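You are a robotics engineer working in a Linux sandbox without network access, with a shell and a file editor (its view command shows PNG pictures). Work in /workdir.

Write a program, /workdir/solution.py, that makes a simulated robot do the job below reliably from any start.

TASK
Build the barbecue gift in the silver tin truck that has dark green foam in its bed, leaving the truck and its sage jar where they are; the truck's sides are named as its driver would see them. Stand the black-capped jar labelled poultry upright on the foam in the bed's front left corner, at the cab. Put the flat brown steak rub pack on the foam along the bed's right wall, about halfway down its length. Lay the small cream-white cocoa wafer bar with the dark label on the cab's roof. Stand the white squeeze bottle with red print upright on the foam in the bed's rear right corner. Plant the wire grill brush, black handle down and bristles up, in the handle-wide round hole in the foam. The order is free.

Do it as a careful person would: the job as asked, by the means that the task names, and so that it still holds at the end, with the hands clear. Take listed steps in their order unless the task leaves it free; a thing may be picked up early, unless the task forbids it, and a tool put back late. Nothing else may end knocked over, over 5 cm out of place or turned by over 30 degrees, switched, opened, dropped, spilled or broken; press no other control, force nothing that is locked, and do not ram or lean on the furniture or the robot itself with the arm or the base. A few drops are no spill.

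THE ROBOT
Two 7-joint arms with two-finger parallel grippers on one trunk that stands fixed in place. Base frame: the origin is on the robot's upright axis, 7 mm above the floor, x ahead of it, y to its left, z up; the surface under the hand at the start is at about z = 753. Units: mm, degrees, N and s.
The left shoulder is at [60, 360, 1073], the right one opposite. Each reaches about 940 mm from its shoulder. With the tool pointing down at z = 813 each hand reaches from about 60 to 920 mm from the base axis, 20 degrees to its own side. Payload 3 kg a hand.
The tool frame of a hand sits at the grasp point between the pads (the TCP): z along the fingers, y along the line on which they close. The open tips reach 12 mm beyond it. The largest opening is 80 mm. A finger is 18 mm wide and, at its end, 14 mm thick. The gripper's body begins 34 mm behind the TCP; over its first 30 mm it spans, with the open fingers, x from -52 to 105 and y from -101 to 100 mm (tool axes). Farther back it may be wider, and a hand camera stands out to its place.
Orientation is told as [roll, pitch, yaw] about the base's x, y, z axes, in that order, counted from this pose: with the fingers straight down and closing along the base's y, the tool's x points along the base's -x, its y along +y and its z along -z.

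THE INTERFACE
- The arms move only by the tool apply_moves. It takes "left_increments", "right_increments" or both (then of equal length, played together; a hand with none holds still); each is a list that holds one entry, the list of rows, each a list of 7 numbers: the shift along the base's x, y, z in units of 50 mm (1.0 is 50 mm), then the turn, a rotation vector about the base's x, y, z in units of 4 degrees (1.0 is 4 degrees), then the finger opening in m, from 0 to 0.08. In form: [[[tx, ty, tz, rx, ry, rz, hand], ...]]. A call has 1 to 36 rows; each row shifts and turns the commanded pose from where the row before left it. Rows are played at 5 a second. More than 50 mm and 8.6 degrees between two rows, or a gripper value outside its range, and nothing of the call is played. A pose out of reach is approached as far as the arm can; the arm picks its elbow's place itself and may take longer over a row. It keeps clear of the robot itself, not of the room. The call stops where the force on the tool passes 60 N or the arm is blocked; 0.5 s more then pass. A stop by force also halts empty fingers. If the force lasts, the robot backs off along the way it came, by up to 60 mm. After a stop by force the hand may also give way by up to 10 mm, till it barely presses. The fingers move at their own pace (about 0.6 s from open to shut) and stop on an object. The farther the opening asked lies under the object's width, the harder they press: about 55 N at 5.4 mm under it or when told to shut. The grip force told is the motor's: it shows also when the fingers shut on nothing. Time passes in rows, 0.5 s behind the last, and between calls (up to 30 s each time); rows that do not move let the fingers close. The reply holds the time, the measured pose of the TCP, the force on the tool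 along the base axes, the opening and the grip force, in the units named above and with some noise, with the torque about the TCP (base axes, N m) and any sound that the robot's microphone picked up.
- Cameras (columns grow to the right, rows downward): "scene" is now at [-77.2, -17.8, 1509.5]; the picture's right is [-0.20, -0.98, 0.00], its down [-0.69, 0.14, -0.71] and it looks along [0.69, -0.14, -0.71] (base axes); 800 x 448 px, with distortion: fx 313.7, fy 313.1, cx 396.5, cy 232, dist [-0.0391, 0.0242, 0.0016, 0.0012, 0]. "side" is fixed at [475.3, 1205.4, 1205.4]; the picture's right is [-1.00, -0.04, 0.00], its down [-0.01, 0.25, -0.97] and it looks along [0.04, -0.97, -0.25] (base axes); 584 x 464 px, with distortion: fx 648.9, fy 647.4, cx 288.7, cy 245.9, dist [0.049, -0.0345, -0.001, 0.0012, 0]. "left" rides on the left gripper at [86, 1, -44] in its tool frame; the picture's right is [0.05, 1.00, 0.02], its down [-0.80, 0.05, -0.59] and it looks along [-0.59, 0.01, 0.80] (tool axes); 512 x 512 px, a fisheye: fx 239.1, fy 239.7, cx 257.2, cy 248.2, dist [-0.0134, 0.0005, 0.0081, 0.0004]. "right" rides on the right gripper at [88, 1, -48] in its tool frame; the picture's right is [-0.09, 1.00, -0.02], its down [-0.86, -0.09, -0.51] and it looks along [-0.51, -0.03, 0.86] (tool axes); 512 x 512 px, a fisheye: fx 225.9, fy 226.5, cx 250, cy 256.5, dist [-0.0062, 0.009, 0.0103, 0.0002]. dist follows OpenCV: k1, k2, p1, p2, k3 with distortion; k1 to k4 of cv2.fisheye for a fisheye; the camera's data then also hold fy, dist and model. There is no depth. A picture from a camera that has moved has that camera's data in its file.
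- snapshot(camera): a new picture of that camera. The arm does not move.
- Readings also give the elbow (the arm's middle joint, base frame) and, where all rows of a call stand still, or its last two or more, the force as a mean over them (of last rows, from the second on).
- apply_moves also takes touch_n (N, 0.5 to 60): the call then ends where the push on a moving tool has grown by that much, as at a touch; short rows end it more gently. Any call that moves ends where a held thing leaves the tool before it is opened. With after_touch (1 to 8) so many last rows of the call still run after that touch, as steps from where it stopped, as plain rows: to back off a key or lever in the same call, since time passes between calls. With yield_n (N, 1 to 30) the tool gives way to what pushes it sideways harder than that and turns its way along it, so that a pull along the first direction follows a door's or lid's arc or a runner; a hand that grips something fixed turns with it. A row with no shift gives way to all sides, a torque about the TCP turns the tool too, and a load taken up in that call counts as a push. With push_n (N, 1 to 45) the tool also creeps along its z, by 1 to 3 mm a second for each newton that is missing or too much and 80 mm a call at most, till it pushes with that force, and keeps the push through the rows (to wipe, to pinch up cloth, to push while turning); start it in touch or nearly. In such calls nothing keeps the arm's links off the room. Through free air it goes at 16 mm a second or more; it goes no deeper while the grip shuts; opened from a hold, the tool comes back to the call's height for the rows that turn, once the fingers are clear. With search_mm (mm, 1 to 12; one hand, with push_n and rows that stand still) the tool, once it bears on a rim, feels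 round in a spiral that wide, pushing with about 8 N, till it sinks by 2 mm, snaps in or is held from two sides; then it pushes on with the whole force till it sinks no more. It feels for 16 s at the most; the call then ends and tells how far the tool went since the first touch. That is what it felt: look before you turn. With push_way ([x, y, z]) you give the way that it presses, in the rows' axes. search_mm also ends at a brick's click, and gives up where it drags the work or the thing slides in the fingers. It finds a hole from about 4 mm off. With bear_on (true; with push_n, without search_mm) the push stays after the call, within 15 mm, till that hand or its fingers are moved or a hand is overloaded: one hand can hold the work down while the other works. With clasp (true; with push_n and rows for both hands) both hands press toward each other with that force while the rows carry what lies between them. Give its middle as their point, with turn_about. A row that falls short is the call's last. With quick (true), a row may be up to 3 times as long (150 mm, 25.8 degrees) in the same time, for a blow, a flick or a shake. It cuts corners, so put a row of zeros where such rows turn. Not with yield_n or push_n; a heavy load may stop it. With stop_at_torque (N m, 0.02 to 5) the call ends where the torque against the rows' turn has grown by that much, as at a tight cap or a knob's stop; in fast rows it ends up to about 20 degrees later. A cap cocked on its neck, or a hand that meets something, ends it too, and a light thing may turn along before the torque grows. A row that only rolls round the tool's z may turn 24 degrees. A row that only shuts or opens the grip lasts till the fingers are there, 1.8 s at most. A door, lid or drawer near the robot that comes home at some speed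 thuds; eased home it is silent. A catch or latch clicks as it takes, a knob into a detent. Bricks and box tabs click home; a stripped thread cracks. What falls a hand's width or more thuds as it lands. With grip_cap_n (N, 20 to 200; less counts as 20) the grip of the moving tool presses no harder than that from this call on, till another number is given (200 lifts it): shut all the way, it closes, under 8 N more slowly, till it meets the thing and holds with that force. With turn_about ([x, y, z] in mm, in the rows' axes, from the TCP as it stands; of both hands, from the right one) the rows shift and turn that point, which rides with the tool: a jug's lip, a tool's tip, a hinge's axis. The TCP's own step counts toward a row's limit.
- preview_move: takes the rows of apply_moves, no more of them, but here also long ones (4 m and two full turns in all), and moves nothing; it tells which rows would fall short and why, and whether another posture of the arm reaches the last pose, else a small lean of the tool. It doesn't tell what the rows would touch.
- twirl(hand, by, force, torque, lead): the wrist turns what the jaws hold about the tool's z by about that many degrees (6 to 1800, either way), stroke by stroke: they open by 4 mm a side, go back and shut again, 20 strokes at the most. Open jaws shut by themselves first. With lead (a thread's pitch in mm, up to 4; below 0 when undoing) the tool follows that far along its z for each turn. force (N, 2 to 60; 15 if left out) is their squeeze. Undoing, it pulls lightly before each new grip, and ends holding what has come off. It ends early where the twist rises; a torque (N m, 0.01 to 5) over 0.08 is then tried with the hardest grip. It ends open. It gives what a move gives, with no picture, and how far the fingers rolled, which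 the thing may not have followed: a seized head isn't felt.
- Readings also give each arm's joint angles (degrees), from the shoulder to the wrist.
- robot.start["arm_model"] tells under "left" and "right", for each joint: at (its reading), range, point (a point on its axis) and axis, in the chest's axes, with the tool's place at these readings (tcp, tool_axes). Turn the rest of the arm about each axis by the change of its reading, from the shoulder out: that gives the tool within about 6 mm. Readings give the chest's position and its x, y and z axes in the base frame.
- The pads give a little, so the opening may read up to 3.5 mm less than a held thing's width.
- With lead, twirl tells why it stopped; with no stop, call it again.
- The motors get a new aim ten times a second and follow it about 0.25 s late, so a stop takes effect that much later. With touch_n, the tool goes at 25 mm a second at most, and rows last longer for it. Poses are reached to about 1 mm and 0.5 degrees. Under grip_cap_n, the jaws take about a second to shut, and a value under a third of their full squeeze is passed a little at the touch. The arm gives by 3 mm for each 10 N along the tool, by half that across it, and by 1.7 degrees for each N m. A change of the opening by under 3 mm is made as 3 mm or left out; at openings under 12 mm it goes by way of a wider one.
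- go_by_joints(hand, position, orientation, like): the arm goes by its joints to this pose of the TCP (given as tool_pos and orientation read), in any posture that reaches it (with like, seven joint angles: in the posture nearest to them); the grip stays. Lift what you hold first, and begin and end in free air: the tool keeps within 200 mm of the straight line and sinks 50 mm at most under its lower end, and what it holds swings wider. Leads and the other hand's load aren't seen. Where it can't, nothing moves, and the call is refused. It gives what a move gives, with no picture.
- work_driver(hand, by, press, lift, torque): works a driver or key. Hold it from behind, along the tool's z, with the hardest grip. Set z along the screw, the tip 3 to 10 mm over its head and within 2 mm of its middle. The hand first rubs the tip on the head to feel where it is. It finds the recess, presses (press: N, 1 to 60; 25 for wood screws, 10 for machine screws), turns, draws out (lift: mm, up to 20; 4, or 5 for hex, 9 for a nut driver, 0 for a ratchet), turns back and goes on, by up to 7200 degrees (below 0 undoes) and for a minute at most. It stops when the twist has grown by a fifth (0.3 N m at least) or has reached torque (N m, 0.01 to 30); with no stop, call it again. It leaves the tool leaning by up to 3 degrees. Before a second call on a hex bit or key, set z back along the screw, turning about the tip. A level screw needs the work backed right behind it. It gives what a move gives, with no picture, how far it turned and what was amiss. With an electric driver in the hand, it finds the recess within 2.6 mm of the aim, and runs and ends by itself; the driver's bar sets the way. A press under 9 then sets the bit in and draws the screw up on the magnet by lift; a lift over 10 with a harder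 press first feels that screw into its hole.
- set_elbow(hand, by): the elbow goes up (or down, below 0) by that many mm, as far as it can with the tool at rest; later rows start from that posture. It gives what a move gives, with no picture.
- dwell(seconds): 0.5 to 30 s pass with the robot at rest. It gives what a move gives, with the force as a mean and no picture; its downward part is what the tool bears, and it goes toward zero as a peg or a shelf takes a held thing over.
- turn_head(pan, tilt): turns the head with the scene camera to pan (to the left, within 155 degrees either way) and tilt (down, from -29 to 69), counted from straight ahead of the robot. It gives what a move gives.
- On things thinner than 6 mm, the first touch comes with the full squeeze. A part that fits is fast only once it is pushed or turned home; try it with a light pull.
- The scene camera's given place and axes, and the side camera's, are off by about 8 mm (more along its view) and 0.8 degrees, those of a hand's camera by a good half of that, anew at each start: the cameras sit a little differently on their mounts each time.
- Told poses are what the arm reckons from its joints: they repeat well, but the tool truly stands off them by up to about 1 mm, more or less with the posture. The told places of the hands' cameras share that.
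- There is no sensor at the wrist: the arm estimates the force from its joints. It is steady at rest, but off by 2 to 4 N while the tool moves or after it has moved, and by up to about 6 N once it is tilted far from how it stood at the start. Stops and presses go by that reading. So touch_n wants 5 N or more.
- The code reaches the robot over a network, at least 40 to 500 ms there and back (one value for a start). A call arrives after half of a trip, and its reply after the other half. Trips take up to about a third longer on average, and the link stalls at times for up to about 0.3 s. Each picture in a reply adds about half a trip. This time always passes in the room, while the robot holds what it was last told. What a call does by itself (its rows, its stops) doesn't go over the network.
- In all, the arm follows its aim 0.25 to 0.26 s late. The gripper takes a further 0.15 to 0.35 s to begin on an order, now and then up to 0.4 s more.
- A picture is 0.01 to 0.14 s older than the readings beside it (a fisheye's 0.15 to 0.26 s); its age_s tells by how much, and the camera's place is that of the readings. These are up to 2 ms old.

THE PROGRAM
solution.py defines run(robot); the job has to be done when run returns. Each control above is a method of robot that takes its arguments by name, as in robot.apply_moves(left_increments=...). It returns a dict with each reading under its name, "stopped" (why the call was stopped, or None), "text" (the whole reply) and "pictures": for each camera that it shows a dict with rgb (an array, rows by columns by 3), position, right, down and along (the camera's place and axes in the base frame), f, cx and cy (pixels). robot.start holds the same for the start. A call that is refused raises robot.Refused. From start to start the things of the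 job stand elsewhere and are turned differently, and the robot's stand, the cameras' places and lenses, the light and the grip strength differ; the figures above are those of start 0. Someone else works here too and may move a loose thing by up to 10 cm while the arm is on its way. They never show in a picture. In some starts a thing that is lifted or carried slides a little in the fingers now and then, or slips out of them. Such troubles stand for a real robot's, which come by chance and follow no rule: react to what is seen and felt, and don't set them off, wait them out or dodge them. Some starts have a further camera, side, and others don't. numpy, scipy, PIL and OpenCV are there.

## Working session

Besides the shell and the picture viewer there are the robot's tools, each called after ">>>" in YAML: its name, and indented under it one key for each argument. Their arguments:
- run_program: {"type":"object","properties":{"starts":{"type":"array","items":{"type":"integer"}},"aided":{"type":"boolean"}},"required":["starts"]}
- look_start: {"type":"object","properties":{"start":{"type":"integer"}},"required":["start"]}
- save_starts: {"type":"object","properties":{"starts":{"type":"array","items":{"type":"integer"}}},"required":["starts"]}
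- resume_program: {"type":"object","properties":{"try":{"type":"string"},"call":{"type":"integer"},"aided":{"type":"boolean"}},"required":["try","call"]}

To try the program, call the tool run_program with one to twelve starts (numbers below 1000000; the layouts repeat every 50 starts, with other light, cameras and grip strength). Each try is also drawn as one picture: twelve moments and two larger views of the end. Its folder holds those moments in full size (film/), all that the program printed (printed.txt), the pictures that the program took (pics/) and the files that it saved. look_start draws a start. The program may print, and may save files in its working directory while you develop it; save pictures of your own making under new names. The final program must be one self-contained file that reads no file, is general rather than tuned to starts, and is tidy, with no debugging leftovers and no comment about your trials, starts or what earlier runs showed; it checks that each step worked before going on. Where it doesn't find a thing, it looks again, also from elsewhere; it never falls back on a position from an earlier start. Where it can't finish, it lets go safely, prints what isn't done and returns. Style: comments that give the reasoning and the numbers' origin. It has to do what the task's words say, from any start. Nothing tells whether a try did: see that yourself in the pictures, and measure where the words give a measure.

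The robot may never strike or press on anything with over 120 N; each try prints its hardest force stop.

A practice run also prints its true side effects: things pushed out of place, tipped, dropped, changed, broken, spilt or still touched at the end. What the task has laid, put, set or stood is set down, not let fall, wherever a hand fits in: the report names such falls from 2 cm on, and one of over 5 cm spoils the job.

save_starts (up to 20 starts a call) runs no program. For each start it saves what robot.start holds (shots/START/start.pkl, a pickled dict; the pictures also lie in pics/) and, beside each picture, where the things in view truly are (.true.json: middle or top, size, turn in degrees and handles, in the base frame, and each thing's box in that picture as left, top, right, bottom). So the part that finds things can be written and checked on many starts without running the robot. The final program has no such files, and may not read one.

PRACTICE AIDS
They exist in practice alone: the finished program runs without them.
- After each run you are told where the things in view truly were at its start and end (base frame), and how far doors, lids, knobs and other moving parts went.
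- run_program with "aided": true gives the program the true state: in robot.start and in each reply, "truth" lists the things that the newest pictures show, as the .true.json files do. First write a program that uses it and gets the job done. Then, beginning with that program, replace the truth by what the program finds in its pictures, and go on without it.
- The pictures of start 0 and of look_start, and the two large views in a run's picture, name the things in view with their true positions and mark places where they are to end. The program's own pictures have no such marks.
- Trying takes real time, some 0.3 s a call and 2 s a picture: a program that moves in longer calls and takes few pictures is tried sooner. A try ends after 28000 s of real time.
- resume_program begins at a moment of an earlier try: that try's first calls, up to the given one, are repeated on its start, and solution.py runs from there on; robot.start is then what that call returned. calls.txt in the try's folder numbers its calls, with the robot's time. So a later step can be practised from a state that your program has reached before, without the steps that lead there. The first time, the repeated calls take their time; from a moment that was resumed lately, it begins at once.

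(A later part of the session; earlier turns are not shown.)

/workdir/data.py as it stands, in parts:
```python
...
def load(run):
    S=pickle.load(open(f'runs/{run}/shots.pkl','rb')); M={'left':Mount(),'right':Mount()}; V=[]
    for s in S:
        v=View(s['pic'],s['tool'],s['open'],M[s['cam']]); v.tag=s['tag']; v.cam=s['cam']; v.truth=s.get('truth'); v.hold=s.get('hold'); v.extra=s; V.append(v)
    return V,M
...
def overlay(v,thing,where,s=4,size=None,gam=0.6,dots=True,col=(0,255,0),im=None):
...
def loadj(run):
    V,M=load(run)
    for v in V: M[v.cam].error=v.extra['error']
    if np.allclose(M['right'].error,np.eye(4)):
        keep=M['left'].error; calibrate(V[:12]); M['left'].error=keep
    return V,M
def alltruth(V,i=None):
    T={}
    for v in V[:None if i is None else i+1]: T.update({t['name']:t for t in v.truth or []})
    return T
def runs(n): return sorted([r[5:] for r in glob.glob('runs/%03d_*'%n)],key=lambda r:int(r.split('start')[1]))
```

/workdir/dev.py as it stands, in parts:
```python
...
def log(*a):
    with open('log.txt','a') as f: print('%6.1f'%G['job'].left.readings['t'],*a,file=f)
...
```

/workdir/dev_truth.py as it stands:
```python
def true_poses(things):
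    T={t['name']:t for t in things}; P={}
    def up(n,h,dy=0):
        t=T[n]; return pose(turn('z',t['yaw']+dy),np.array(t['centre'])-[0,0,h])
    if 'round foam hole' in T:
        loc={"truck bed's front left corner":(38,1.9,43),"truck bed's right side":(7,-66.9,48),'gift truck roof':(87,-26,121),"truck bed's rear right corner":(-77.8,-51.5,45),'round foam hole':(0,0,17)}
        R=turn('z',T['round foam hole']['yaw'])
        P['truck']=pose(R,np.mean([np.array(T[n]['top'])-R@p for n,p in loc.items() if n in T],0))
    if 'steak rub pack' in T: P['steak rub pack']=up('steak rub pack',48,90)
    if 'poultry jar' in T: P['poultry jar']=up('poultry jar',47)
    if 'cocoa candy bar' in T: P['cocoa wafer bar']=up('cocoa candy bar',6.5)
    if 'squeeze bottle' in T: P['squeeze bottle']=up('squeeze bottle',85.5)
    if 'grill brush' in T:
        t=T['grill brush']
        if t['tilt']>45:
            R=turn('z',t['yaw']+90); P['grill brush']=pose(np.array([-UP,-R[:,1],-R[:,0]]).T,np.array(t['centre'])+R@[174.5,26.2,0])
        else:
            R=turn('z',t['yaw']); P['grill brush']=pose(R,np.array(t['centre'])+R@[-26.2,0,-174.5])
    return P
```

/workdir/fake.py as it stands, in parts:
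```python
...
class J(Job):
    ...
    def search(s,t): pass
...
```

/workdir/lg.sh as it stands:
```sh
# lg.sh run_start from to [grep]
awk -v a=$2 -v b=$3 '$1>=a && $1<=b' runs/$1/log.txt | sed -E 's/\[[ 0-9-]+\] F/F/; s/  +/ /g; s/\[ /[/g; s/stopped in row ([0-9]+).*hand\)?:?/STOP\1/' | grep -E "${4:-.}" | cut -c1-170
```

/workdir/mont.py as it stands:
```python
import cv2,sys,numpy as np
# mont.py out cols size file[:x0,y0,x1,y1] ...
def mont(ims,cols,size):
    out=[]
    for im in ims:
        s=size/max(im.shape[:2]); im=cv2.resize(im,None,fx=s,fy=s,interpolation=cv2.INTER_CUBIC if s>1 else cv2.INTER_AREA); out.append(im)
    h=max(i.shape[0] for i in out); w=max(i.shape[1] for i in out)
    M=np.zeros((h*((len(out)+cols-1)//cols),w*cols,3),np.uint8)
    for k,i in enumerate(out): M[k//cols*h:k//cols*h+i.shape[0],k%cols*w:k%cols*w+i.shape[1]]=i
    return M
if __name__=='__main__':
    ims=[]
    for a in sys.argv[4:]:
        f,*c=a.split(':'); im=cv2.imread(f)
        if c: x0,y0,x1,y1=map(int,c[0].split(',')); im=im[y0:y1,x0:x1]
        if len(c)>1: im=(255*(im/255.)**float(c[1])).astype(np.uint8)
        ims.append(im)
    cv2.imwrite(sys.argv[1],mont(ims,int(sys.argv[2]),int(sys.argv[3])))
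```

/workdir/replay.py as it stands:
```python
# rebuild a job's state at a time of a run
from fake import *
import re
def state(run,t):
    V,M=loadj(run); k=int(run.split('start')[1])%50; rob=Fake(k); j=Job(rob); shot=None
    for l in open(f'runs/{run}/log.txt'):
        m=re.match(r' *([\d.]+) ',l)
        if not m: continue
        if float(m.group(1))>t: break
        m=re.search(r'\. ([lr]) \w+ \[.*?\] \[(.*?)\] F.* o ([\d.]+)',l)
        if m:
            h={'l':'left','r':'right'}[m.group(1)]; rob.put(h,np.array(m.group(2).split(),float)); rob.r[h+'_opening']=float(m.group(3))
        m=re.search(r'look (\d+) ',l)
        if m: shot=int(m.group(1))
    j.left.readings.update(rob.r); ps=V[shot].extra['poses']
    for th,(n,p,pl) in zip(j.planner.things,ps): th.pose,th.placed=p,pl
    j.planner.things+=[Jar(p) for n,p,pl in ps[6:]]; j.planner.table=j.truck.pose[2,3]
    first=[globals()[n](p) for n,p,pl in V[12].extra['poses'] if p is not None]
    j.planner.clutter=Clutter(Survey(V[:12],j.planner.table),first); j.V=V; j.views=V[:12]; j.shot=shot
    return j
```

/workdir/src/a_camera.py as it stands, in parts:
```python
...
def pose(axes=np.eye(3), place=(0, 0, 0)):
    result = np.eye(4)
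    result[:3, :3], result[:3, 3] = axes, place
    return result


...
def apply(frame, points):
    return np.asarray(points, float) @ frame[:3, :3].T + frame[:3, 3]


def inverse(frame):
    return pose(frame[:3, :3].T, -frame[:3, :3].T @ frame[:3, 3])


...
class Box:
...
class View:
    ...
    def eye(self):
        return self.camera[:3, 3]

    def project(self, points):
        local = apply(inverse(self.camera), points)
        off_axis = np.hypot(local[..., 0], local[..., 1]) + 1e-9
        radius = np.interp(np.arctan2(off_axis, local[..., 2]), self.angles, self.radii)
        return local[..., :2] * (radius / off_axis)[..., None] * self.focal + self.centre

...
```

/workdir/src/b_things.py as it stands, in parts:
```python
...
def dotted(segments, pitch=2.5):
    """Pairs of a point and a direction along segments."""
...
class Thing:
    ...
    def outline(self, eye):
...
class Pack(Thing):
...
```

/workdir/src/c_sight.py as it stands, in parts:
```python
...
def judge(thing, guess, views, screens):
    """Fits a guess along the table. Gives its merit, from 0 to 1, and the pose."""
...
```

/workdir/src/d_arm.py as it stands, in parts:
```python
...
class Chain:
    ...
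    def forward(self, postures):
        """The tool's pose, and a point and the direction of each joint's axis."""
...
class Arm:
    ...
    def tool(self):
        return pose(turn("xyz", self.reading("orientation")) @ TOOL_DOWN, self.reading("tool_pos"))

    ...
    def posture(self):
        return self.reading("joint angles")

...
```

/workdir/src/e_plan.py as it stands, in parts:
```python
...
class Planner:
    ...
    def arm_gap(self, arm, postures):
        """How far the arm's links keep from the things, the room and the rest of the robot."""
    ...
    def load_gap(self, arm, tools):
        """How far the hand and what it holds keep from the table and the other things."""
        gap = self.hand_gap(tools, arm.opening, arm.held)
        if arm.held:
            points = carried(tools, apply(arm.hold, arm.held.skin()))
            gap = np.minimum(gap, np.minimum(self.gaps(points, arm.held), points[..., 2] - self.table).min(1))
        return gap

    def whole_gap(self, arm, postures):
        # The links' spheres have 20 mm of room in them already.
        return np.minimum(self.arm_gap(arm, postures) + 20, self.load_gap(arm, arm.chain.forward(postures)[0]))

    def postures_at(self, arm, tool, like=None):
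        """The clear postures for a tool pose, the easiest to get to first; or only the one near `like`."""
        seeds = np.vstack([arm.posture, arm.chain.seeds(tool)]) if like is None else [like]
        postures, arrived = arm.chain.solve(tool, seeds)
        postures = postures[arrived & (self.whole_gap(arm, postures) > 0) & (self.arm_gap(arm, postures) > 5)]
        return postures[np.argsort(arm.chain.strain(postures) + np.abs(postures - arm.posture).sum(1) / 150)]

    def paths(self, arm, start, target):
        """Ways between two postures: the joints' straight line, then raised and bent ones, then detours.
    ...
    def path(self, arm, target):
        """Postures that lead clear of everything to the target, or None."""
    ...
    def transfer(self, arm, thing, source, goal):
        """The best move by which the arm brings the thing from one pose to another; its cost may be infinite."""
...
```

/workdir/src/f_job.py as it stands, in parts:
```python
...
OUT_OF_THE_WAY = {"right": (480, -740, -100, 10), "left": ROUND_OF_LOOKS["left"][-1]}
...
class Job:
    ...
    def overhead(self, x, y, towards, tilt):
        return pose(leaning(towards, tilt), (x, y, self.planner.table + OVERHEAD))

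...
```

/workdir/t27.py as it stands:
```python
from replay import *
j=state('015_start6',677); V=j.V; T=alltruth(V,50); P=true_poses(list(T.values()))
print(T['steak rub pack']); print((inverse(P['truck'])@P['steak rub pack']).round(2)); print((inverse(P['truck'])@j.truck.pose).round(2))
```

View /workdir/v/a.png

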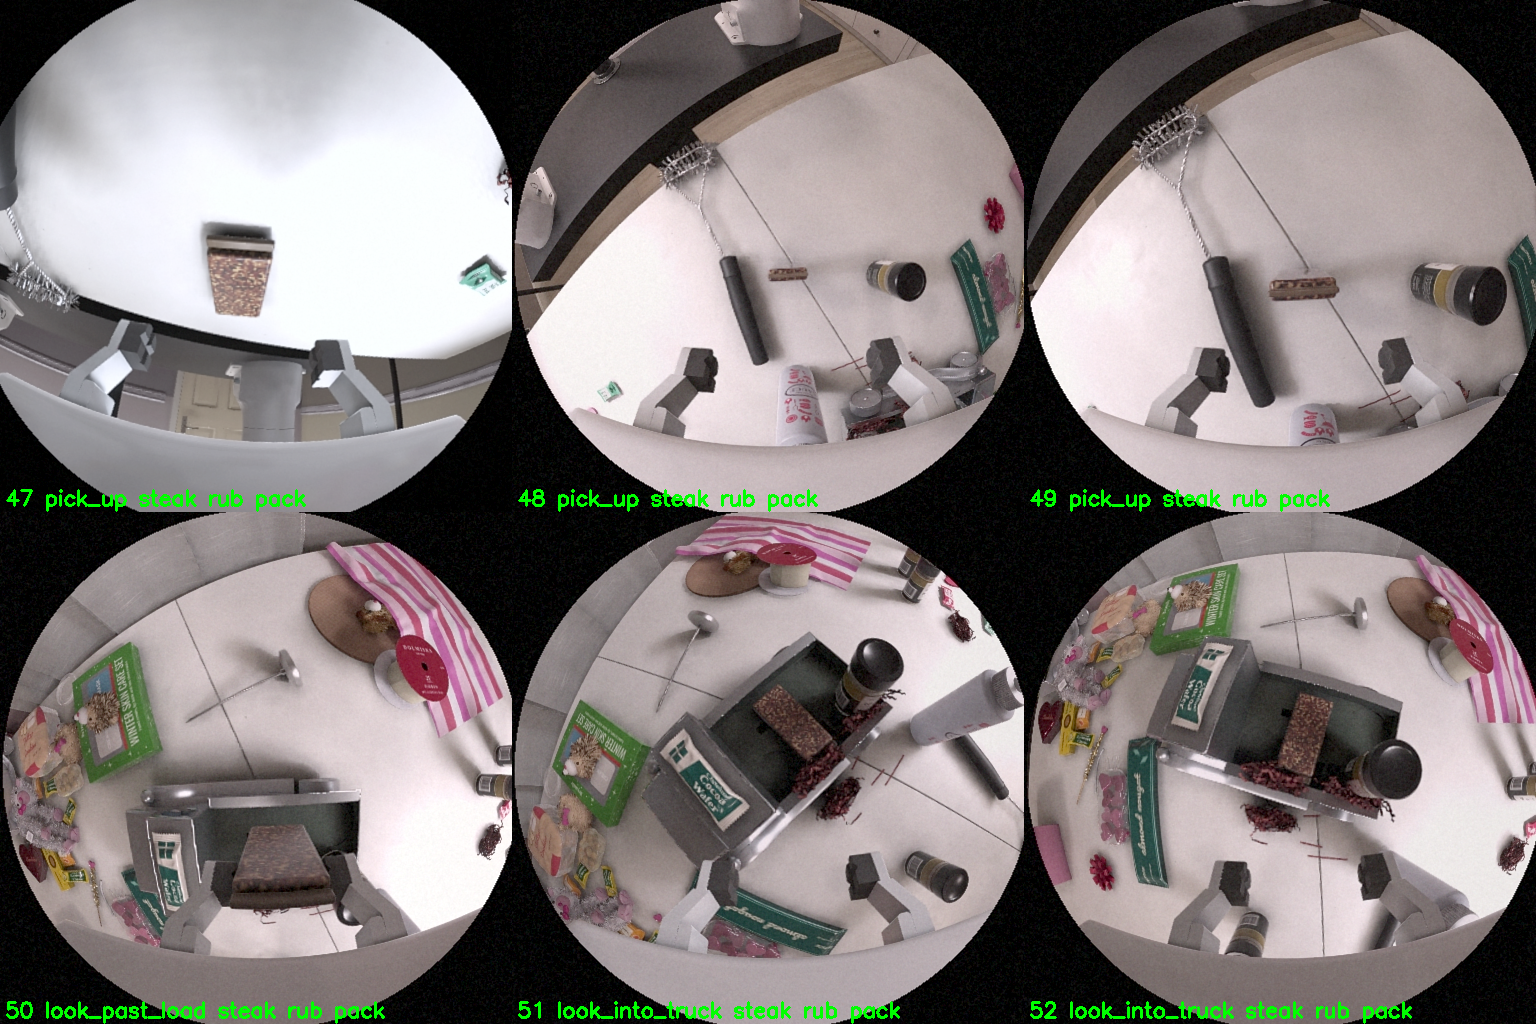

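```bash
cd /workdir && cat >> t27.py <<'E'
print(T["truck bed's right side"]); 
pk=j.gifts[1]; g=j.truck.pose@pk.goal; print(g[:3,3], (V[50].tool@V[50].hold).round(2), V[50].tool.round(2), j.truck.pose.round(2),P['truck'].round(2))
for i in (12,20,30,40,49,50,51): print(i,[ (t['name'],t.get('top')) for t in V[i].truth if t['name'] in('round foam hole',)], V[i].extra['poses'][0][1][:3,3].round(1))
E
python3 t27.py | tail -28; sh lg.sh 015_start6 630 657 | cut -c1-140
```

```text
 [ -1.     0.     0.   -75.63]
 [  0.     0.     1.   142.  ]
 [  0.     0.     0.     1.  ]]
[[ 1.    0.    0.    0.1 ]
 [-0.    1.    0.    0.32]
 [ 0.    0.    1.    0.81]
 [ 0.    0.    0.    1.  ]]
{'name': "truck bed's right side", 'top': [889.0, 85.0, 805.0], 'size': [106.0, 28.0], 'yaw': 66.0}
[885.48755653  65.89027011 805.81036451] [[  0.91   0.41   0.   885.41]
 [ -0.41   0.91  -0.    65.79]
 [ -0.01   0.     1.   899.21]
 [  0.     0.     0.     1.  ]] [[  0.77  -0.41   0.49 885.5 ]
 [ -0.35  -0.91  -0.21  65.5 ]
 [  0.53  -0.    -0.85 975.9 ]
 [  0.     0.     0.     1.  ]] [[  0.41  -0.91   0.   824.71]
 [  0.91   0.41   0.   106.31]
 [  0.     0.     1.   757.81]
 [  0.     0.     0.     1.  ]] [[  0.41  -0.91   0.   824.95]
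 [  0.91   0.41   0.   106.09]
 [  0.     0.     1.   757.  ]
 [  0.     0.     0.     1.  ]]
12 [('round foam hole', [825.0, 106.0, 774.0])] [825.1 106.1 757.8]
20 [('round foam hole', [825.0, 106.0, 774.0])] [825.1 106.1 757.8]
30 [('round foam hole', [825.0, 106.0, 774.0])] [825.1 106.1 757.8]
40 [('round foam hole', [825.0, 106.0, 774.0])] [824.7 106.3 757.8]
49 [('round foam hole', [825.0, 106.0, 774.0])] [824.7 106.3 757.8]
50 [('round foam hole', [825.0, 106.0, 774.0])] [824.7 106.3 757.8]
51 [('round foam hole', [824.0, 104.0, 774.0])] [824.7 106.3 757.8]
 631.4 . r swing [468.8 -316.1 953.3] F [-0.8 0. 0.6] o 54.4 0.1 
 633.3 . r swing [474.4 -528.1 996.1] F [0.8 -0.3 1.5] o 54.4 0.1 
 635.1 . r swing [479.7 -739.9 1037.9] F [0. -0.2 0.4] o 54.4 0.1 
 635.1 transfer left steak rub pack 2.1 0.0 0.4 tilt 32 az -90 0.4s
 637.6 . l fingers [500. 479.8 1037.8] F [1.4 0.7 -0.1] o 76.2 0.1 
 640.5 . l swing [595.9 342. 1058.8] F [-1.7 2.8 0.6] o 76.2 0.0 
 643.3 . l swing [534.7 60.9 985.7] F [-1. -0.6 1.2] o 76.2 0.0 
 644.6 look 48 pick_up steak rub pack
 644.6 follow steak rub pack None err [4.2 -0.9 0.8] yaw 0.4
 646.7 . l swing [534.8 60.5 886.3] F [-1.1 -0.2 1.6] o 76.2 0.1 
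 648.0 look 49 pick_up steak rub pack
 648.0 follow steak rub pack None err [3.5 -0.7 0.8] yaw -0.1
 649.8 . l slide [537. 61.3 885.2] F [-2.8 0.2 2.3] o 76.2 0.0 
 653.0 . l feel [511.5 78.9 834.6] F [-1.7 -0.6 1.9] o 76.2 0.1 
 654.9 . l fingers [511.1 78.9 834.5] F [-1.9 -0.7 1.7] o 40.1 21.3 
 656.8 . l slide [510.9 78.6 879.6] F [-1.7 -0.3 -1. ] o 40.1 21.4 inhand [-11.8 -0.8 26.4] tilt 0
```

```bash
cd /workdir && cat > t27.py <<'E'
from replay import *
j=state('015_start6',677); V=j.V; T=alltruth(V,49); P=true_poses(list(T.values())); pk=j.gifts[1]
est=V[50].extra['poses'][2][1]; print(est.round(1),P[pk.name].round(1))
cv2.imwrite('v/a.png',mont([overlay(V[i],pk,w,s=400) for i in(48,49) for w in(est,P[pk.name])],4,400))
E
python3 t27.py; grep -h "follow steak" runs/01[345]_*/log.txt | cut -c1-90 | awk '{$1="";print}' | cut -d' ' -f7- | tr '\n' ';'
```

```text
[[  0.8   0.5   0.  510.5]
 [ -0.5   0.8   0.   78.3]
 [  0.    0.    1.  757.8]
 [  0.    0.    0.    1. ]] [[ -0.8  -0.5   0.  507. ]
 [  0.5  -0.8   0.   79. ]
 [  0.    0.    1.  757. ]
 [  0.    0.    0.    1. ]]
err [ 0.7 0.4 -1. ] yaw 0.5;err [ 0.7 0.9 -1. ] yaw -0.2;err [-0.3 0. 0.3] yaw 0.4;err [ 0.6 -1.3 0.3] yaw 0.1;err [ 1.7 -0.8 -0.4] yaw -6.7;err [ 1.6 -0.9 -0.4] yaw -4.7;err [ 0.9 0.8 -1.3] yaw -0.6;err [ 0.8 0.8 -1.3] yaw 0.7;err [ 1.9 1.2 -0.2] yaw -0.2;err [ 0.8 0.6 -0.2] yaw 3.2;err [-3.8 -0.9 -1.6] yaw 1.1;err [ 1.9 -6. -1.6] yaw -1.6;err [-1.2 -0.1 0.6] yaw 0.6;err [-1.9 -0.4 0.6] yaw 0.2;err [-0. -0.4 -0.9] yaw 0.1;err [-0.3 1.7 -0.9] yaw -0.2;err [ 1.2 0.2 -0.3] yaw -0.4;err [ 1.1 -1.2 -0.3] yaw 0.3;err [-1.3 0.3 -0.3] yaw -5.3;err [ 0. 0.7 -0.3] yaw -0.3;err [-0.1 -3.7 0.3] yaw 0.2;err [ 0.4 -2.3 0.3] yaw -4.0;err [ 1.1 -0.2 -0.7] yaw 0.9;err [ 3.2 -2. -0.7] yaw -0.2;err [ 0.5 0.9 -0.7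] yaw -1.1;err [ 1.7 -1.1 -0.7] yaw -0.2;err [-0.4 2.1 0.3] yaw 4.6;err [-1.3 -0.4 0.3] yaw 0.4;err [ 0.5 -0.7 0.8] yaw -2.5;err [ 0.3 -1. 0.8] yaw -0.6;err [ 6.2 -1.9 -0.2] yaw 1.2;err [ 2. -1.6 -0.2] yaw 1.2;err [ 2.6 0.2 -0.2] yaw 0.1;err [ 0.2 -1.4 -0.2] yaw 0.8;err [ 4.2 -0.9 0.8] yaw 0.4;err [ 3.5 -0.7 0.8] yaw -0.1;err [-0.8 2.5 0.7] yaw 2.3;err [ 5.6 2.5 -0.3] yaw 0.4;err [ 6.5 2.7 -0.3] yaw 0.3;err [ 3.4 5.3 -0.3] yaw -0.5;err [ 3.7 5.9 -0.3] yaw -0.6;err [ 2.1 2.1 -0.3] yaw -0.5;err [ 3.2 5.9 -0.3] yaw 0.1;err [ 2.2 2.2 -0.3] yaw 0.0;err [-2.4 1.5 0.7] yaw 0.5;err [-1.4 0.7 0.7] yaw -3.7;err [-2.7 -0.9 -0.2] yaw -0.6;err [-0.9 -0.2 -0.2] yaw 0.6;err [-2.1 -0.4 -0.2] yaw 1.8;err [-0.2 0.2 -0.2] yaw 0.0;err [ 6.7 3.5 -0.2] yaw 0.3;err [ 2.3 0.5 -0.2] yaw 0.9;err [-1.5 -0.1 -0.2] yaw -4.7;err [-0.5 0.8 -0.2] yaw -0.7;
```

View /workdir/v/a.png

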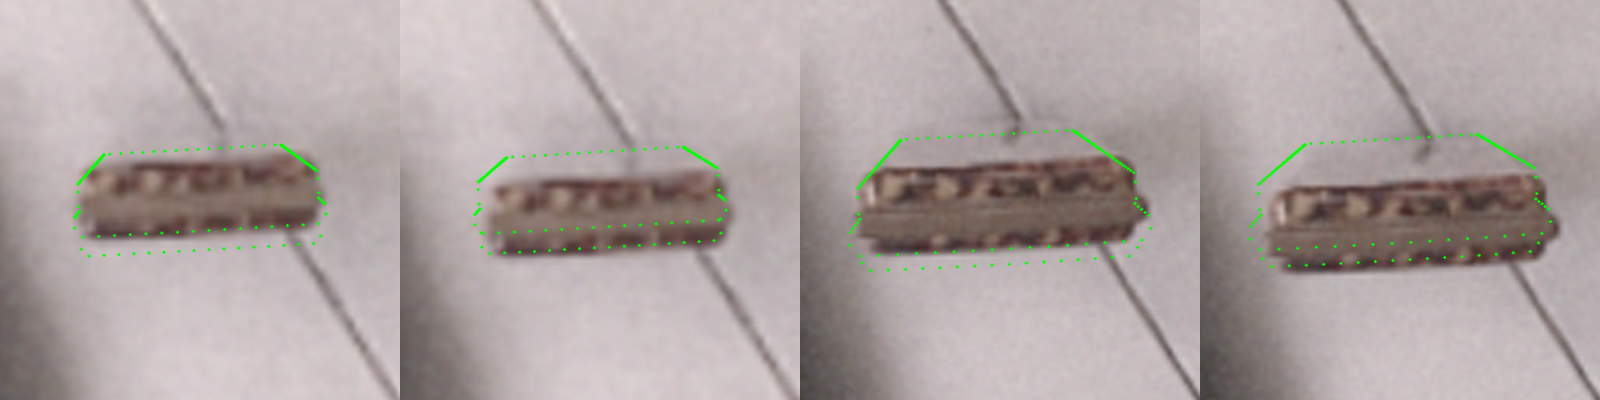

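```bash
cd /workdir && cat > t28.py <<'E'
from data import *
C=[]; pk=Pack()
for run in runs(13)+runs(14)+runs(15):
    V,M=loadj(run)
    for i,v in enumerate(V):
        T={t['name']:t for t in v.truth or []}
        t=T.get(pk.name)
        if not t or t['tilt']>0 or v.extra.get('held')==pk.name or i<2: continue
        P=true_poses([t])[pk.name]; e=apply(inverse(P),v.eye)-[0,0,48]; px=v.project(apply(P,pk.middle))
        if abs(e[0])<0.1*abs(e[1]) and np.linalg.norm(px-256)<225: C.append((np.linalg.norm(e)**2/abs(e[1]),run,i,e.round(),overlay(v,pk,P,s=320),overlay(v,pk,P,s=320,dots=False)))
C.sort(key=lambda c:c[0]); print([c[1:4] for c in C[:5]])
cv2.imwrite('v/a.png',mont([c[4] for c in C[:5]]+[c[5] for c in C[:5]],5,320))
E
python3 t28.py
```

```text
[('014_start18', 15, array([ 12., 325., 192.])), ('015_start6', 12, array([   5., -439.,   96.])), ('015_start9', 2, array([  6., 233., 290.])), ('015_start3', 98, array([ 30., 595.,  51.])), ('015_start3', 73, array([ 25., 598.,  51.]))]
```

View /workdir/v/a.png

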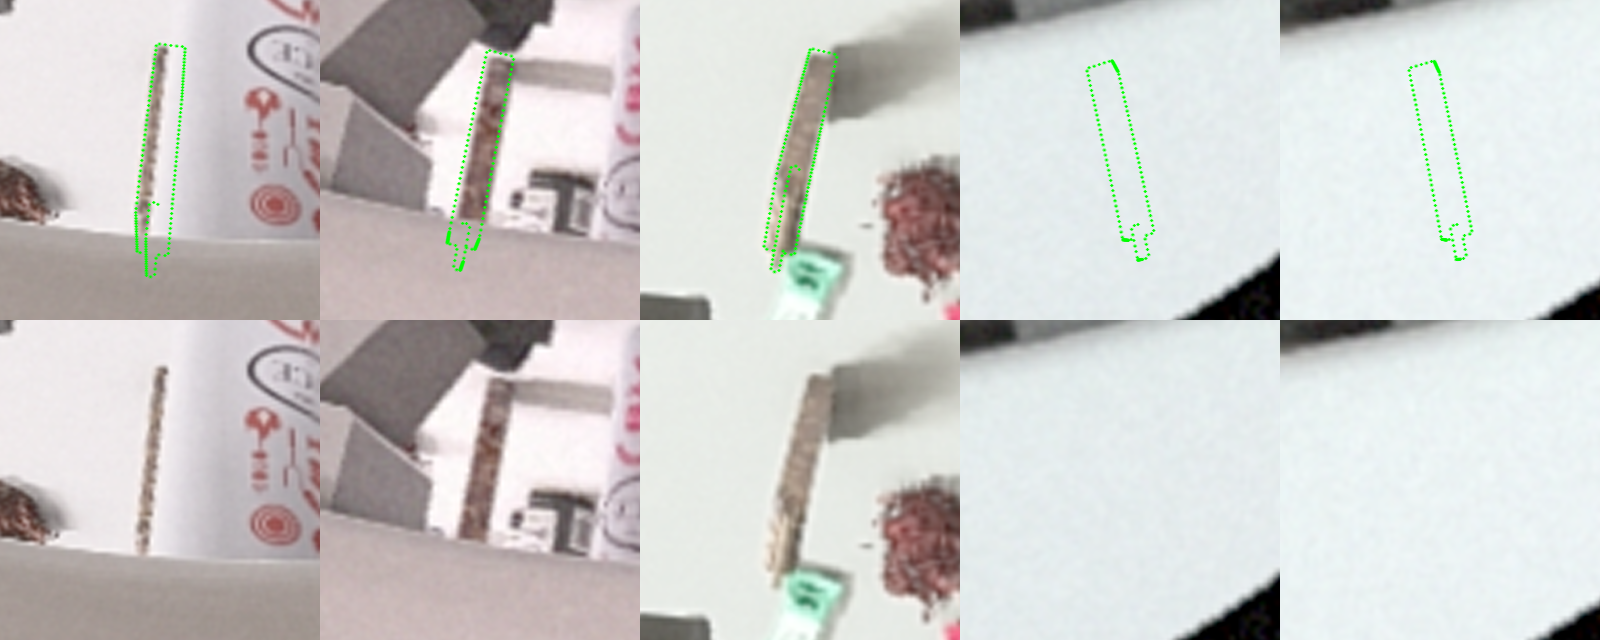

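```bash
cd /workdir && cat > t29.py <<'E'
from data import *
import os
if not os.path.exists('v/pk.pkl'):
    C=[]
    for run in runs(13)+runs(14)+runs(15):
        V,M=loadj(run)
        for i,v in enumerate(V):
            t={t['name']:t for t in v.truth or []}.get(Pack.name)
            if t and t['tilt']==0 and v.tag=='pick_up steak rub pack' and np.linalg.norm(v.eye-t['centre'])<330: C.append((run,i,v,true_poses([t])[Pack.name]))
    pickle.dump(C,open('v/pk.pkl','wb'))
C=pickle.load(open('v/pk.pkl','rb'))
class P2(Pack):
    solids=[Box((-5,5),(-19.5,19.5),(0,85)), Box((-1,1),(-20,20),(80,96))]
class P3(P2):
    lim=0.2
    def edges(s,eye):
        dots=s.outline(eye)
        if abs(eye[0])<s.lim*eye[2]:
            dots=np.vstack([dots[dots[:,0,2]>80],dotted([[(np.copysign(5,eye[0]),y,85) for y in(-19,19)]])])
        return dots
rng=np.random.default_rng(0)
for run,i,v,P in C:
    e=apply(inverse(P),v.eye); out=[]
    for cls in(Pack,P2,P3):
        r=[judge(cls(),P@pose(place=(d,0,0)),[v],[]) for d in(-4,0,4)]
        out.append(' '.join('%5.1f'%(np.sign(e[0])*(inverse(P)@w)[0,3]) for m,w in r)+' m%.2f'%r[1][0])
    print(run[1:3],run[9:],i,'%.2f'%abs(e[0]/e[2]),' | '.join(out))
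E
python3 t29.py | sort -k4 -n
```

```text
13 0 20 0.01   0.8   0.8   3.7 m0.55 |  -1.3   2.0   2.0 m0.59 |  -2.5  -2.5   2.0 m0.50
13 0 21 0.01  -2.9   1.0   3.2 m0.54 |  -3.4  -0.1   2.1 m0.38 |  -3.4  -0.1   2.1 m0.35
14 0 18 0.01  -0.9   1.1   2.9 m0.52 |  -1.9   1.9   1.9 m0.56 |  -2.1   2.0   2.0 m0.58
14 0 19 0.01  -3.0   1.0   3.8 m0.61 |  -3.5   0.7   3.7 m0.39 |  -3.5  -0.2   3.4 m0.34
14 18 20 0.04  -3.8  -0.1   5.2 m0.60 |  -2.3  -1.4   4.2 m0.77 |  -4.6   0.5   3.1 m0.71
14 18 21 0.06  -3.6  -1.2   3.8 m0.60 |  -4.2  -2.0   3.4 m0.69 |  -3.7   0.1   3.8 m0.82
15 6 48 0.06  -4.1  -4.1   1.2 m0.51 |  -4.7  -4.7   1.8 m0.54 |  -4.6  -3.1  -0.7 m0.56
13 54 20 0.07   2.9  -1.5  -3.2 m0.44 |   2.9  -3.7  -3.7 m0.57 |   1.0  -1.1  -2.2 m0.43
15 6 36 0.07   2.9  -1.7  -2.8 m0.44 |   2.5  -1.4  -3.4 m0.47 |   1.4   1.4  -0.7 m0.47
15 3 17 0.09  -3.7  -0.9   3.5 m0.43 |  -2.9  -2.0   1.7 m0.49 |  -4.2  -2.8   1.6 m0.52
15 3 52 0.09   1.2  -1.5  -3.5 m0.51 |   2.0  -2.3  -3.8 m0.59 |   0.4  -1.6  -1.6 m0.48
15 6 49 0.09  -3.5  -1.3   4.5 m0.47 |  -4.0  -2.2   3.4 m0.59 |  -4.1  -2.2   3.8 m0.51
14 5 23 0.10   1.2   0.5  -2.4 m0.70 |   3.1  -2.9  -2.9 m0.42 |   2.2  -0.8  -0.8 m0.63
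15 7 39 0.10  -3.0  -0.4  -0.4 m0.36 |  -3.4  -3.4  -1.6 m0.48 |  -3.5  -1.4  -1.4 m0.46
13 53 24 0.11  -2.5  -1.3   2.9 m0.49 |  -1.7  -1.1   2.3 m0.52 |  -3.0  -2.1   2.1 m0.52
13 54 21 0.11   3.5  -0.4  -2.3 m0.61 |   4.3  -1.3  -1.3 m0.56 |   4.4  -1.4  -2.4 m0.58
14 1 23 0.11  -0.1  -2.2  -2.2 m0.61 |   1.5  -0.5  -0.5 m0.79 |   3.0  -0.7  -0.7 m0.74
14 2 18 0.11  -3.8  -1.3   4.5 m0.49 |  -2.4  -2.4   3.8 m0.58 |  -4.3  -4.2   1.9 m0.53
14 54 20 0.11  -2.4  -1.2   0.1 m0.48 |  -1.9  -1.9   2.4 m0.51 |  -1.9  -1.0  -1.0 m0.57
15 6 37 0.11   5.3  -0.1  -2.1 m0.54 |   4.5  -1.0  -1.0 m0.49 |   4.5  -1.0  -2.7 m0.46
14 54 18 0.12   1.5  -0.4  -0.4 m0.54 |   1.7  -1.4  -1.4 m0.51 |   0.8  -1.4  -1.4 m0.47
15 3 18 0.13  -2.3  -2.3   3.3 m0.52 |  -2.4  -2.4   2.3 m0.51 |  -2.5  -2.5   2.3 m0.58
15 3 53 0.13   4.3  -1.0  -1.0 m0.59 |   4.8  -1.9  -1.9 m0.43 |   3.5  -2.0  -2.0 m0.41
15 9 18 0.13  -2.6   0.4   2.5 m0.39 |  -2.4  -0.1   2.0 m0.50 |  -3.0   3.2   3.2 m0.48
15 9 23 0.13  -2.0   0.1   4.7 m0.41 |  -2.3  -0.9   5.1 m0.55 |  -2.4  -0.9   3.9 m0.46
15 9 35 0.13  -2.1  -2.1   0.1 m0.38 |  -2.0  -1.0   2.2 m0.41 |  -0.9  -0.9  -0.9 m0.53
14 1 24 0.15   4.5  -0.9  -1.0 m0.58 |   3.8  -1.0  -1.0 m0.68 |   3.9  -1.5  -1.5 m0.81
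14 5 24 0.15   3.5  -1.4  -1.4 m0.42 |   3.0  -1.2  -1.2 m0.54 |   3.0  -1.9  -1.9 m0.61
15 7 40 0.15  -1.8  -1.8   4.4 m0.41 |  -2.0  -2.0   4.3 m0.45 |  -2.1  -2.1   4.3 m0.55
13 53 25 0.16  -1.3  -1.3   3.9 m0.50 |  -1.6  -1.6   2.2 m0.59 |  -1.6  -1.6   2.2 m0.68
14 2 19 0.17  -2.0  -2.0   4.7 m0.56 |  -2.3  -2.3   4.3 m0.62 |  -2.3  -2.3   5.2 m0.59
14 54 21 0.17  -0.3  -0.3   3.5 m0.39 |  -1.4  -1.4   3.5 m0.59 |  -1.4  -1.4   3.1 m0.72
14 54 19 0.18   3.4  -1.5  -1.5 m0.65 |   2.3  -2.1  -2.1 m0.73 |   2.3  -2.1  -2.1 m0.65
15 7 18 0.18   1.5   1.3  -1.9 m0.43 |   0.7   0.7  -2.5 m0.46 |   0.8   0.1  -2.7 m0.54
15 9 19 0.19  -0.8  -0.8   2.8 m0.57 |  -1.6  -1.6   5.3 m0.71 |  -1.6  -1.6   5.2 m0.58
15 9 24 0.19  -0.1  -0.1   3.1 m0.57 |  -0.9  -0.9   4.1 m0.68 |  -0.9  -0.9   2.7 m0.53
15 9 36 0.19  -0.8  -0.8   3.6 m0.41 |  -1.5  -1.5   4.2 m0.51 |  -1.6  -1.6   2.5 m0.60
```

```bash
cd /workdir && cat > slips.py <<'E'
import glob,re,sys,pickle
for f in sorted(glob.glob('runs/0%s*/log.txt'%sys.argv[1])):
    L=open(f).read().split('\n'); out=[]; lifts=0; t0=0; S=None
    for i,l in enumerate(L):
        if re.search(r'fingers .* o [\d.]+ [1-9]\d\.',l): lifts+=1; t0=float(l[:6]); z0=l
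        if 'SETBACK' in l and 'slipped' in l and not any('DROP' in x for x in L[i-3:i]):
            name=l.split('the ')[1].split(' slipped')[0]; S=S or pickle.load(open(f[:-7]+'shots.pkl','rb'))
            n=next((int(re.search(r'look (\d+)',x).group(1)) for x in L[i:] if ' look ' in x),None)
            t=n and [t for t in S[n]['truth'] or [] if t['name'].split()[-1]==name.split()[-1] and t['name'][0]==name[0]]
            out.append('%s %.0fs tilt %s'%(name.split()[-1],float(l[:6])-t0,t and t[0]['tilt']))
    print(f[5:-8],lifts,out)
E
python3 slips.py 1
```

```text
010_start0 5 []
010_start1 2 ['fingers 7s tilt []']
010_start2 4 ['fingers 6s tilt []']
010_start3 5 []
013_start0 4 []
013_start1 1 []
013_start2 1 []
013_start5 1 []
013_start53 6 ['fingers 5s tilt []']
013_start54 2 []
014_start0 5 []
014_start1 6 ['bar 4s tilt 0', 'brush 2s tilt 91']
014_start18 6 []
014_start2 10 ['brush 4s tilt 91']
014_start5 6 ['brush 4s tilt 91']
014_start54 6 []
015_start3 13 []
015_start6 14 ['bar 2s tilt 0', 'bar 21s tilt 0', 'pack 9s tilt 90', 'brush 6s tilt 91']
015_start7 18 ['pack 3s tilt 90', 'pack 4s tilt 90', 'brush 2s tilt 91']
015_start9 8 ['pack 2s tilt 0']
```

```bash
cd /workdir && sh lg.sh 015_start6 310 336 | cut -c1-120; echo;  grep -B8 "SETBACK the steak rub pack slipped" runs/015_start6/log.txt | tail -9 | sed -E 's/\[[ 0-9-]+\] F/F/; s/  +/ /g' | cut -c1-120; for r in 010_start1 010_start2 013_start53; do grep -B5 "SETBACK.*slip" runs/$r/log.txt | sed -E 's/\[[ 0-9-]+\] F/F/; s/  +/ /g' | cut -c1-120; done
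```

```text
 312.0 . l feel [456.1 124.7 774. ] F [-1. 0.5 2.2] o 63.6 0.0 
 314.0 . l fingers [456.2 124.5 774.2] F [-1. 0.5 2.4] o 27.5 20.7 
 315.7 . l slide [456. 124.7 820. ] F [-2.6 1.5 -0.6] o 27.5 21.2 inhand [-2.7 -0.9 10.9] tilt 0
 317.9 . l swing [390.4 236.4 828.7] F [-2.8 1.8 2.2] o 27.5 21.3 inhand [-2.7 -0.3 10.5] tilt 15
 319.8 . l swing [451.1 247.6 831.9] F [-2.6 0.9 -1.4] o 27.5 21.2 inhand [-3. 0.2 10.7] tilt 20
 321.6 . l swing [512. 258.4 831.1] F [-1.6 1. -0.9] o 27.5 20.6 inhand [-2.4 0.3 9.9] tilt 14
 323.4 . l swing [571.5 270. 824.2] F [-0.2 2.3 0.1] o 27.5 20.9 inhand [-1.9 -0.1 10.4] tilt 0
 323.4 NOWAY left [887. 175. 925.] 9 [32.]
 329.4 . l swing [511.7 259. 831.3] F [1.2 1. 0.5] o 27.5 20.7 inhand [-2.1 -0. 10.1] tilt 14
 331.2 . l swing [450.6 248.1 831.9] F [1.3 1. -1.1] o 27.5 20.7 inhand [-2.3 0.2 10.7] tilt 19
 333.1 . l swing [390.5 237.4 828.4] F [-0.8 -0.7 2. ] o 27.5 21.2 inhand [-2.6 -0.4 10.2] tilt 14
 334.6 . l swing [420.8 193.8 826.4] F [-1.1 -0.1 1.2] o 0.0 16.5 stopped (left hand): the held inhand [-11.2 18.6 60.3]
 334.6 SETBACK the cocoa wafer bar slipped out of the fingers

 523.1 . r slide [ 706.4 -144.1 833. ] F [-0.1 -0.2 1.2] o 76.2 0.0 
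 526.5 . r feel [ 691.9 -135.6 773.3] F [ 0. -0.1 0.1] o 76.2 0.0 
 528.6 . r fingers [ 692.1 -135.6 773.7] F [ 0. -0.1 0.1] o 39.4 21.1 
 530.4 . r slide [ 692.2 -136.3 818.8] F [ 0.6 0.9 -1.4] o 39.4 20.3 inhand [-26.6 -0.1 17.5] tilt 90
 531.8 . r swing [ 690.9 -135.6 843.3] F [-0.1 0.4 -1.2] o 39.4 20.7 inhand [-25.9 0.4 17.8] tilt 90
 533.5 . r swing [ 582.2 -205.1 866.3] F [ 0.6 0.4 -0.4] o 39.4 20.4 inhand [-26.2 -0.2 17.4] tilt 83
 535.3 . r swing [ 440.3 -259.4 865.4] F [ 0.8 -0.6 0.3] o 39.4 20.4 inhand [-25.9 0.4 16.8] tilt 78
 537.3 . r swing [ 460.4 -145.3 891.2] F [-1.1 -1.7 1. ] o 0.0 11.8 stopped (right hand): the held inhand [-76.8 -32.1 1
 537.3 SETBACK the steak rub pack slipped out of the fingers
 224.1 . l fingers [ 316.7 -324.7 842.2] F [-0.2 2.5 0.8] o 40.3 17.0 
 226.0 . l slide [ 316.8 -324.4 887.1] F [-1.4 0.5 -1.5] o 40.3 17.2 inhand [-10.1 -0.5 27.4] tilt 0
 227.3 look 22 check_hold steak rub pack
 229.6 . l swing [ 316.7 -324.3 1077.5] F [-0.6 -0.9 -0.7] o 40.3 16.6 inhand [-10.3 -0.5 27.7] tilt 0
 231.4 . l swing [ 368.4 -313.5 1076.1] F [1.7 0.8 0.6] o 31.2 0.1 stopped (left hand): the held inhand [ -6.3 131.1 291
 231.4 SETBACK it slipped out of the fingers
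 185.8 . l fingers [ 421.3 -191.1 832.2] F [ 0.2 -2.5 -0.8] o 40.0 19.8 
 187.4 . l slide [ 421. -190.9 878. ] F [-1. -1.9 -2.5] o 40.0 19.7 inhand [-10.5 -0.2 27.1] tilt 0
 188.4 look 22 check_hold steak rub pack
 190.9 . l swing [ 419.9 -191.6 1136.7] F [-0.7 -1.5 -2.2] o 40.0 20.7 inhand [-10.2 0.2 26.9] tilt 0
 192.1 . l swing [ 484.1 -186. 1138.8] F [ 3.5 -1.4 -2.4] o 22.7 0.2 stopped (left hand): the held inhand [-111.8 4.6 36
 192.1 SETBACK it slipped out of the fingers
 120.2 . l feel [330. 453.7 776. ] F [-1.9 0.2 1. ] o 64.0 0.2 
 123.0 . l fingers [330.1 453.8 775.6] F [-2. 0.6 1.2] o 27.6 18.1 
 124.5 . l slide [330.2 453.8 820.4] F [ 0.3 -1.2 -0.4] o 27.6 18.0 inhand [-1.7 0.4 10.3] tilt 0
 126.0 . l swing [330.6 454.2 845.5] F [-1.1 -0.8 -0.7] o 27.6 18.0 inhand [-1. 0.5 10.6] tilt 0
 127.7 . l swing [430.4 419.4 845.6] F [ 0.1 -0.3 -0.1] o 13.2 0.0 stopped (left hand): the held inhand [-20. 12.7 77.2]
 127.7 SETBACK it slipped out of the fingers
```

```bash
cd /workdir && cat > t30.py <<'E'
from replay import *
def why(j,arm,target,n=400):
    p=j.planner; ends=p.whole_gap(arm,np.array([arm.posture,target])); print('ends',ends.round(),'arm',p.arm_gap(arm,np.array([arm.posture,target])).round(),arm.posture.round(),target.round()); R=[]
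    for corners in p.paths(arm,arm.posture,target):
        fine=np.vstack([np.linspace(a,b,16) for a,b in zip(corners,corners[1:])]); T=arm.chain.forward(fine)[0]; pl=T[:,:3,3]
        need=np.min([np.full(len(fine),30.)]+[min(g,.75*g)-1+.1*np.linalg.norm(pl-q,axis=1) for g,q in zip(ends,pl[[0,-1]])],0)
        a,l=p.arm_gap(arm,fine)+20-need,p.load_gap(arm,T)-need; k=np.minimum(a,l).argmin(); R.append((round(min(a[k],l[k])),len(corners),'arm' if a[k]<l[k] else 'load',int(k),pl[k].round().tolist()))
    print(len(R),sorted(R,reverse=True)[:4],R[:6])
if __name__=='__main__':
    j=state('015_start6',324); a=j.left; b=j.gifts[0]; g=j.planner.transfer(a,b,b.pose,j.truck.pose@b.goal); a.held=b; a.hold=inverse(g.give.tool)@g.give.where
    print(g.give.above[:3,3],g.give.posture.round(),len(j.planner.postures_at(a,g.give.above,g.give.posture))); why(j,a,g.give.posture)
    j=state('015_start9',1054); a=j.right; j.gifts[3].pose=pose(place=(476,94,j.planner.table))
    for q in j.planner.postures_at(a,j.overhead(*OUT_OF_THE_WAY['right']))[:2]: why(j,a,q)
E
python3 t30.py
```

```text
[886.69473745 174.89660397 925.31036451] [  -7.   59.   30.   63.  -28.   40. -181.] 1
ends [33. 32.] arm [146. 150.] [  -7.   24.    7.  143.  -40.  -12. -164.] [  -7.   59.   30.   63.  -28.   40. -181.]
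220 [(-2, 7, 'load', 74, [886.0, 245.0, 919.0]), (-2, 7, 'load', 4, [585.0, 264.0, 870.0]), (-2, 7, 'load', 4, [585.0, 264.0, 870.0]), (-2, 7, 'load', 4, [585.0, 264.0, 870.0])] [(-45, 2, 'load', 10, [815.0, 182.0, 877.0]), (-24, 7, 'load', 26, [635.0, 290.0, 835.0]), (-17, 7, 'load', 67, [842.0, 241.0, 906.0]), (-22, 7, 'load', 23, [621.0, 297.0, 828.0]), (-24, 7, 'load', 26, [636.0, 292.0, 835.0]), (-19, 7, 'load', 66, [836.0, 244.0, 904.0])]
ends [37. 48.] arm [40. 28.] [ 72.  62.  -4.  58. -52. 116. -47.] [ -34.    2.   -6.  121.  -11.   52. -114.]
89 [(-22, 7, 'load', 24, [475.0, 38.0, 1014.0]), (-23, 7, 'arm', 15, [444.0, 153.0, 1056.0]), (-32, 7, 'load', 24, [475.0, 38.0, 979.0]), (-34, 2, 'load', 1, [502.0, 105.0, 930.0])] [(-34, 2, 'load', 1, [502.0, 105.0, 930.0]), (-39, 7, 'load', 23, [475.0, 56.0, 944.0]), (-39, 7, 'load', 24, [475.0, 39.0, 956.0]), (-32, 7, 'load', 24, [475.0, 38.0, 979.0]), (-22, 7, 'load', 24, [475.0, 38.0, 1014.0]), (-23, 7, 'arm', 15, [444.0, 153.0, 1056.0])]
ends [37. 50.] arm [40. 30.] [ 72.  62.  -4.  58. -52. 116. -47.] [ -20.    2.  -20.  121.  -10.   52. -114.]
89 [(-20, 7, 'load', 25, [473.0, 25.0, 1017.0]), (-23, 7, 'arm', 15, [444.0, 153.0, 1056.0]), (-32, 7, 'load', 24, [473.0, 41.0, 981.0]), (-36, 2, 'load', 1, [500.0, 108.0, 933.0])] [(-36, 2, 'load', 1, [500.0, 108.0, 933.0]), (-38, 7, 'load', 23, [473.0, 58.0, 946.0]), (-38, 7, 'load', 24, [474.0, 42.0, 958.0]), (-32, 7, 'load', 24, [473.0, 41.0, 981.0]), (-20, 7, 'load', 25, [473.0, 25.0, 1017.0]), (-23, 7, 'arm', 15, [444.0, 153.0, 1056.0])]
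```

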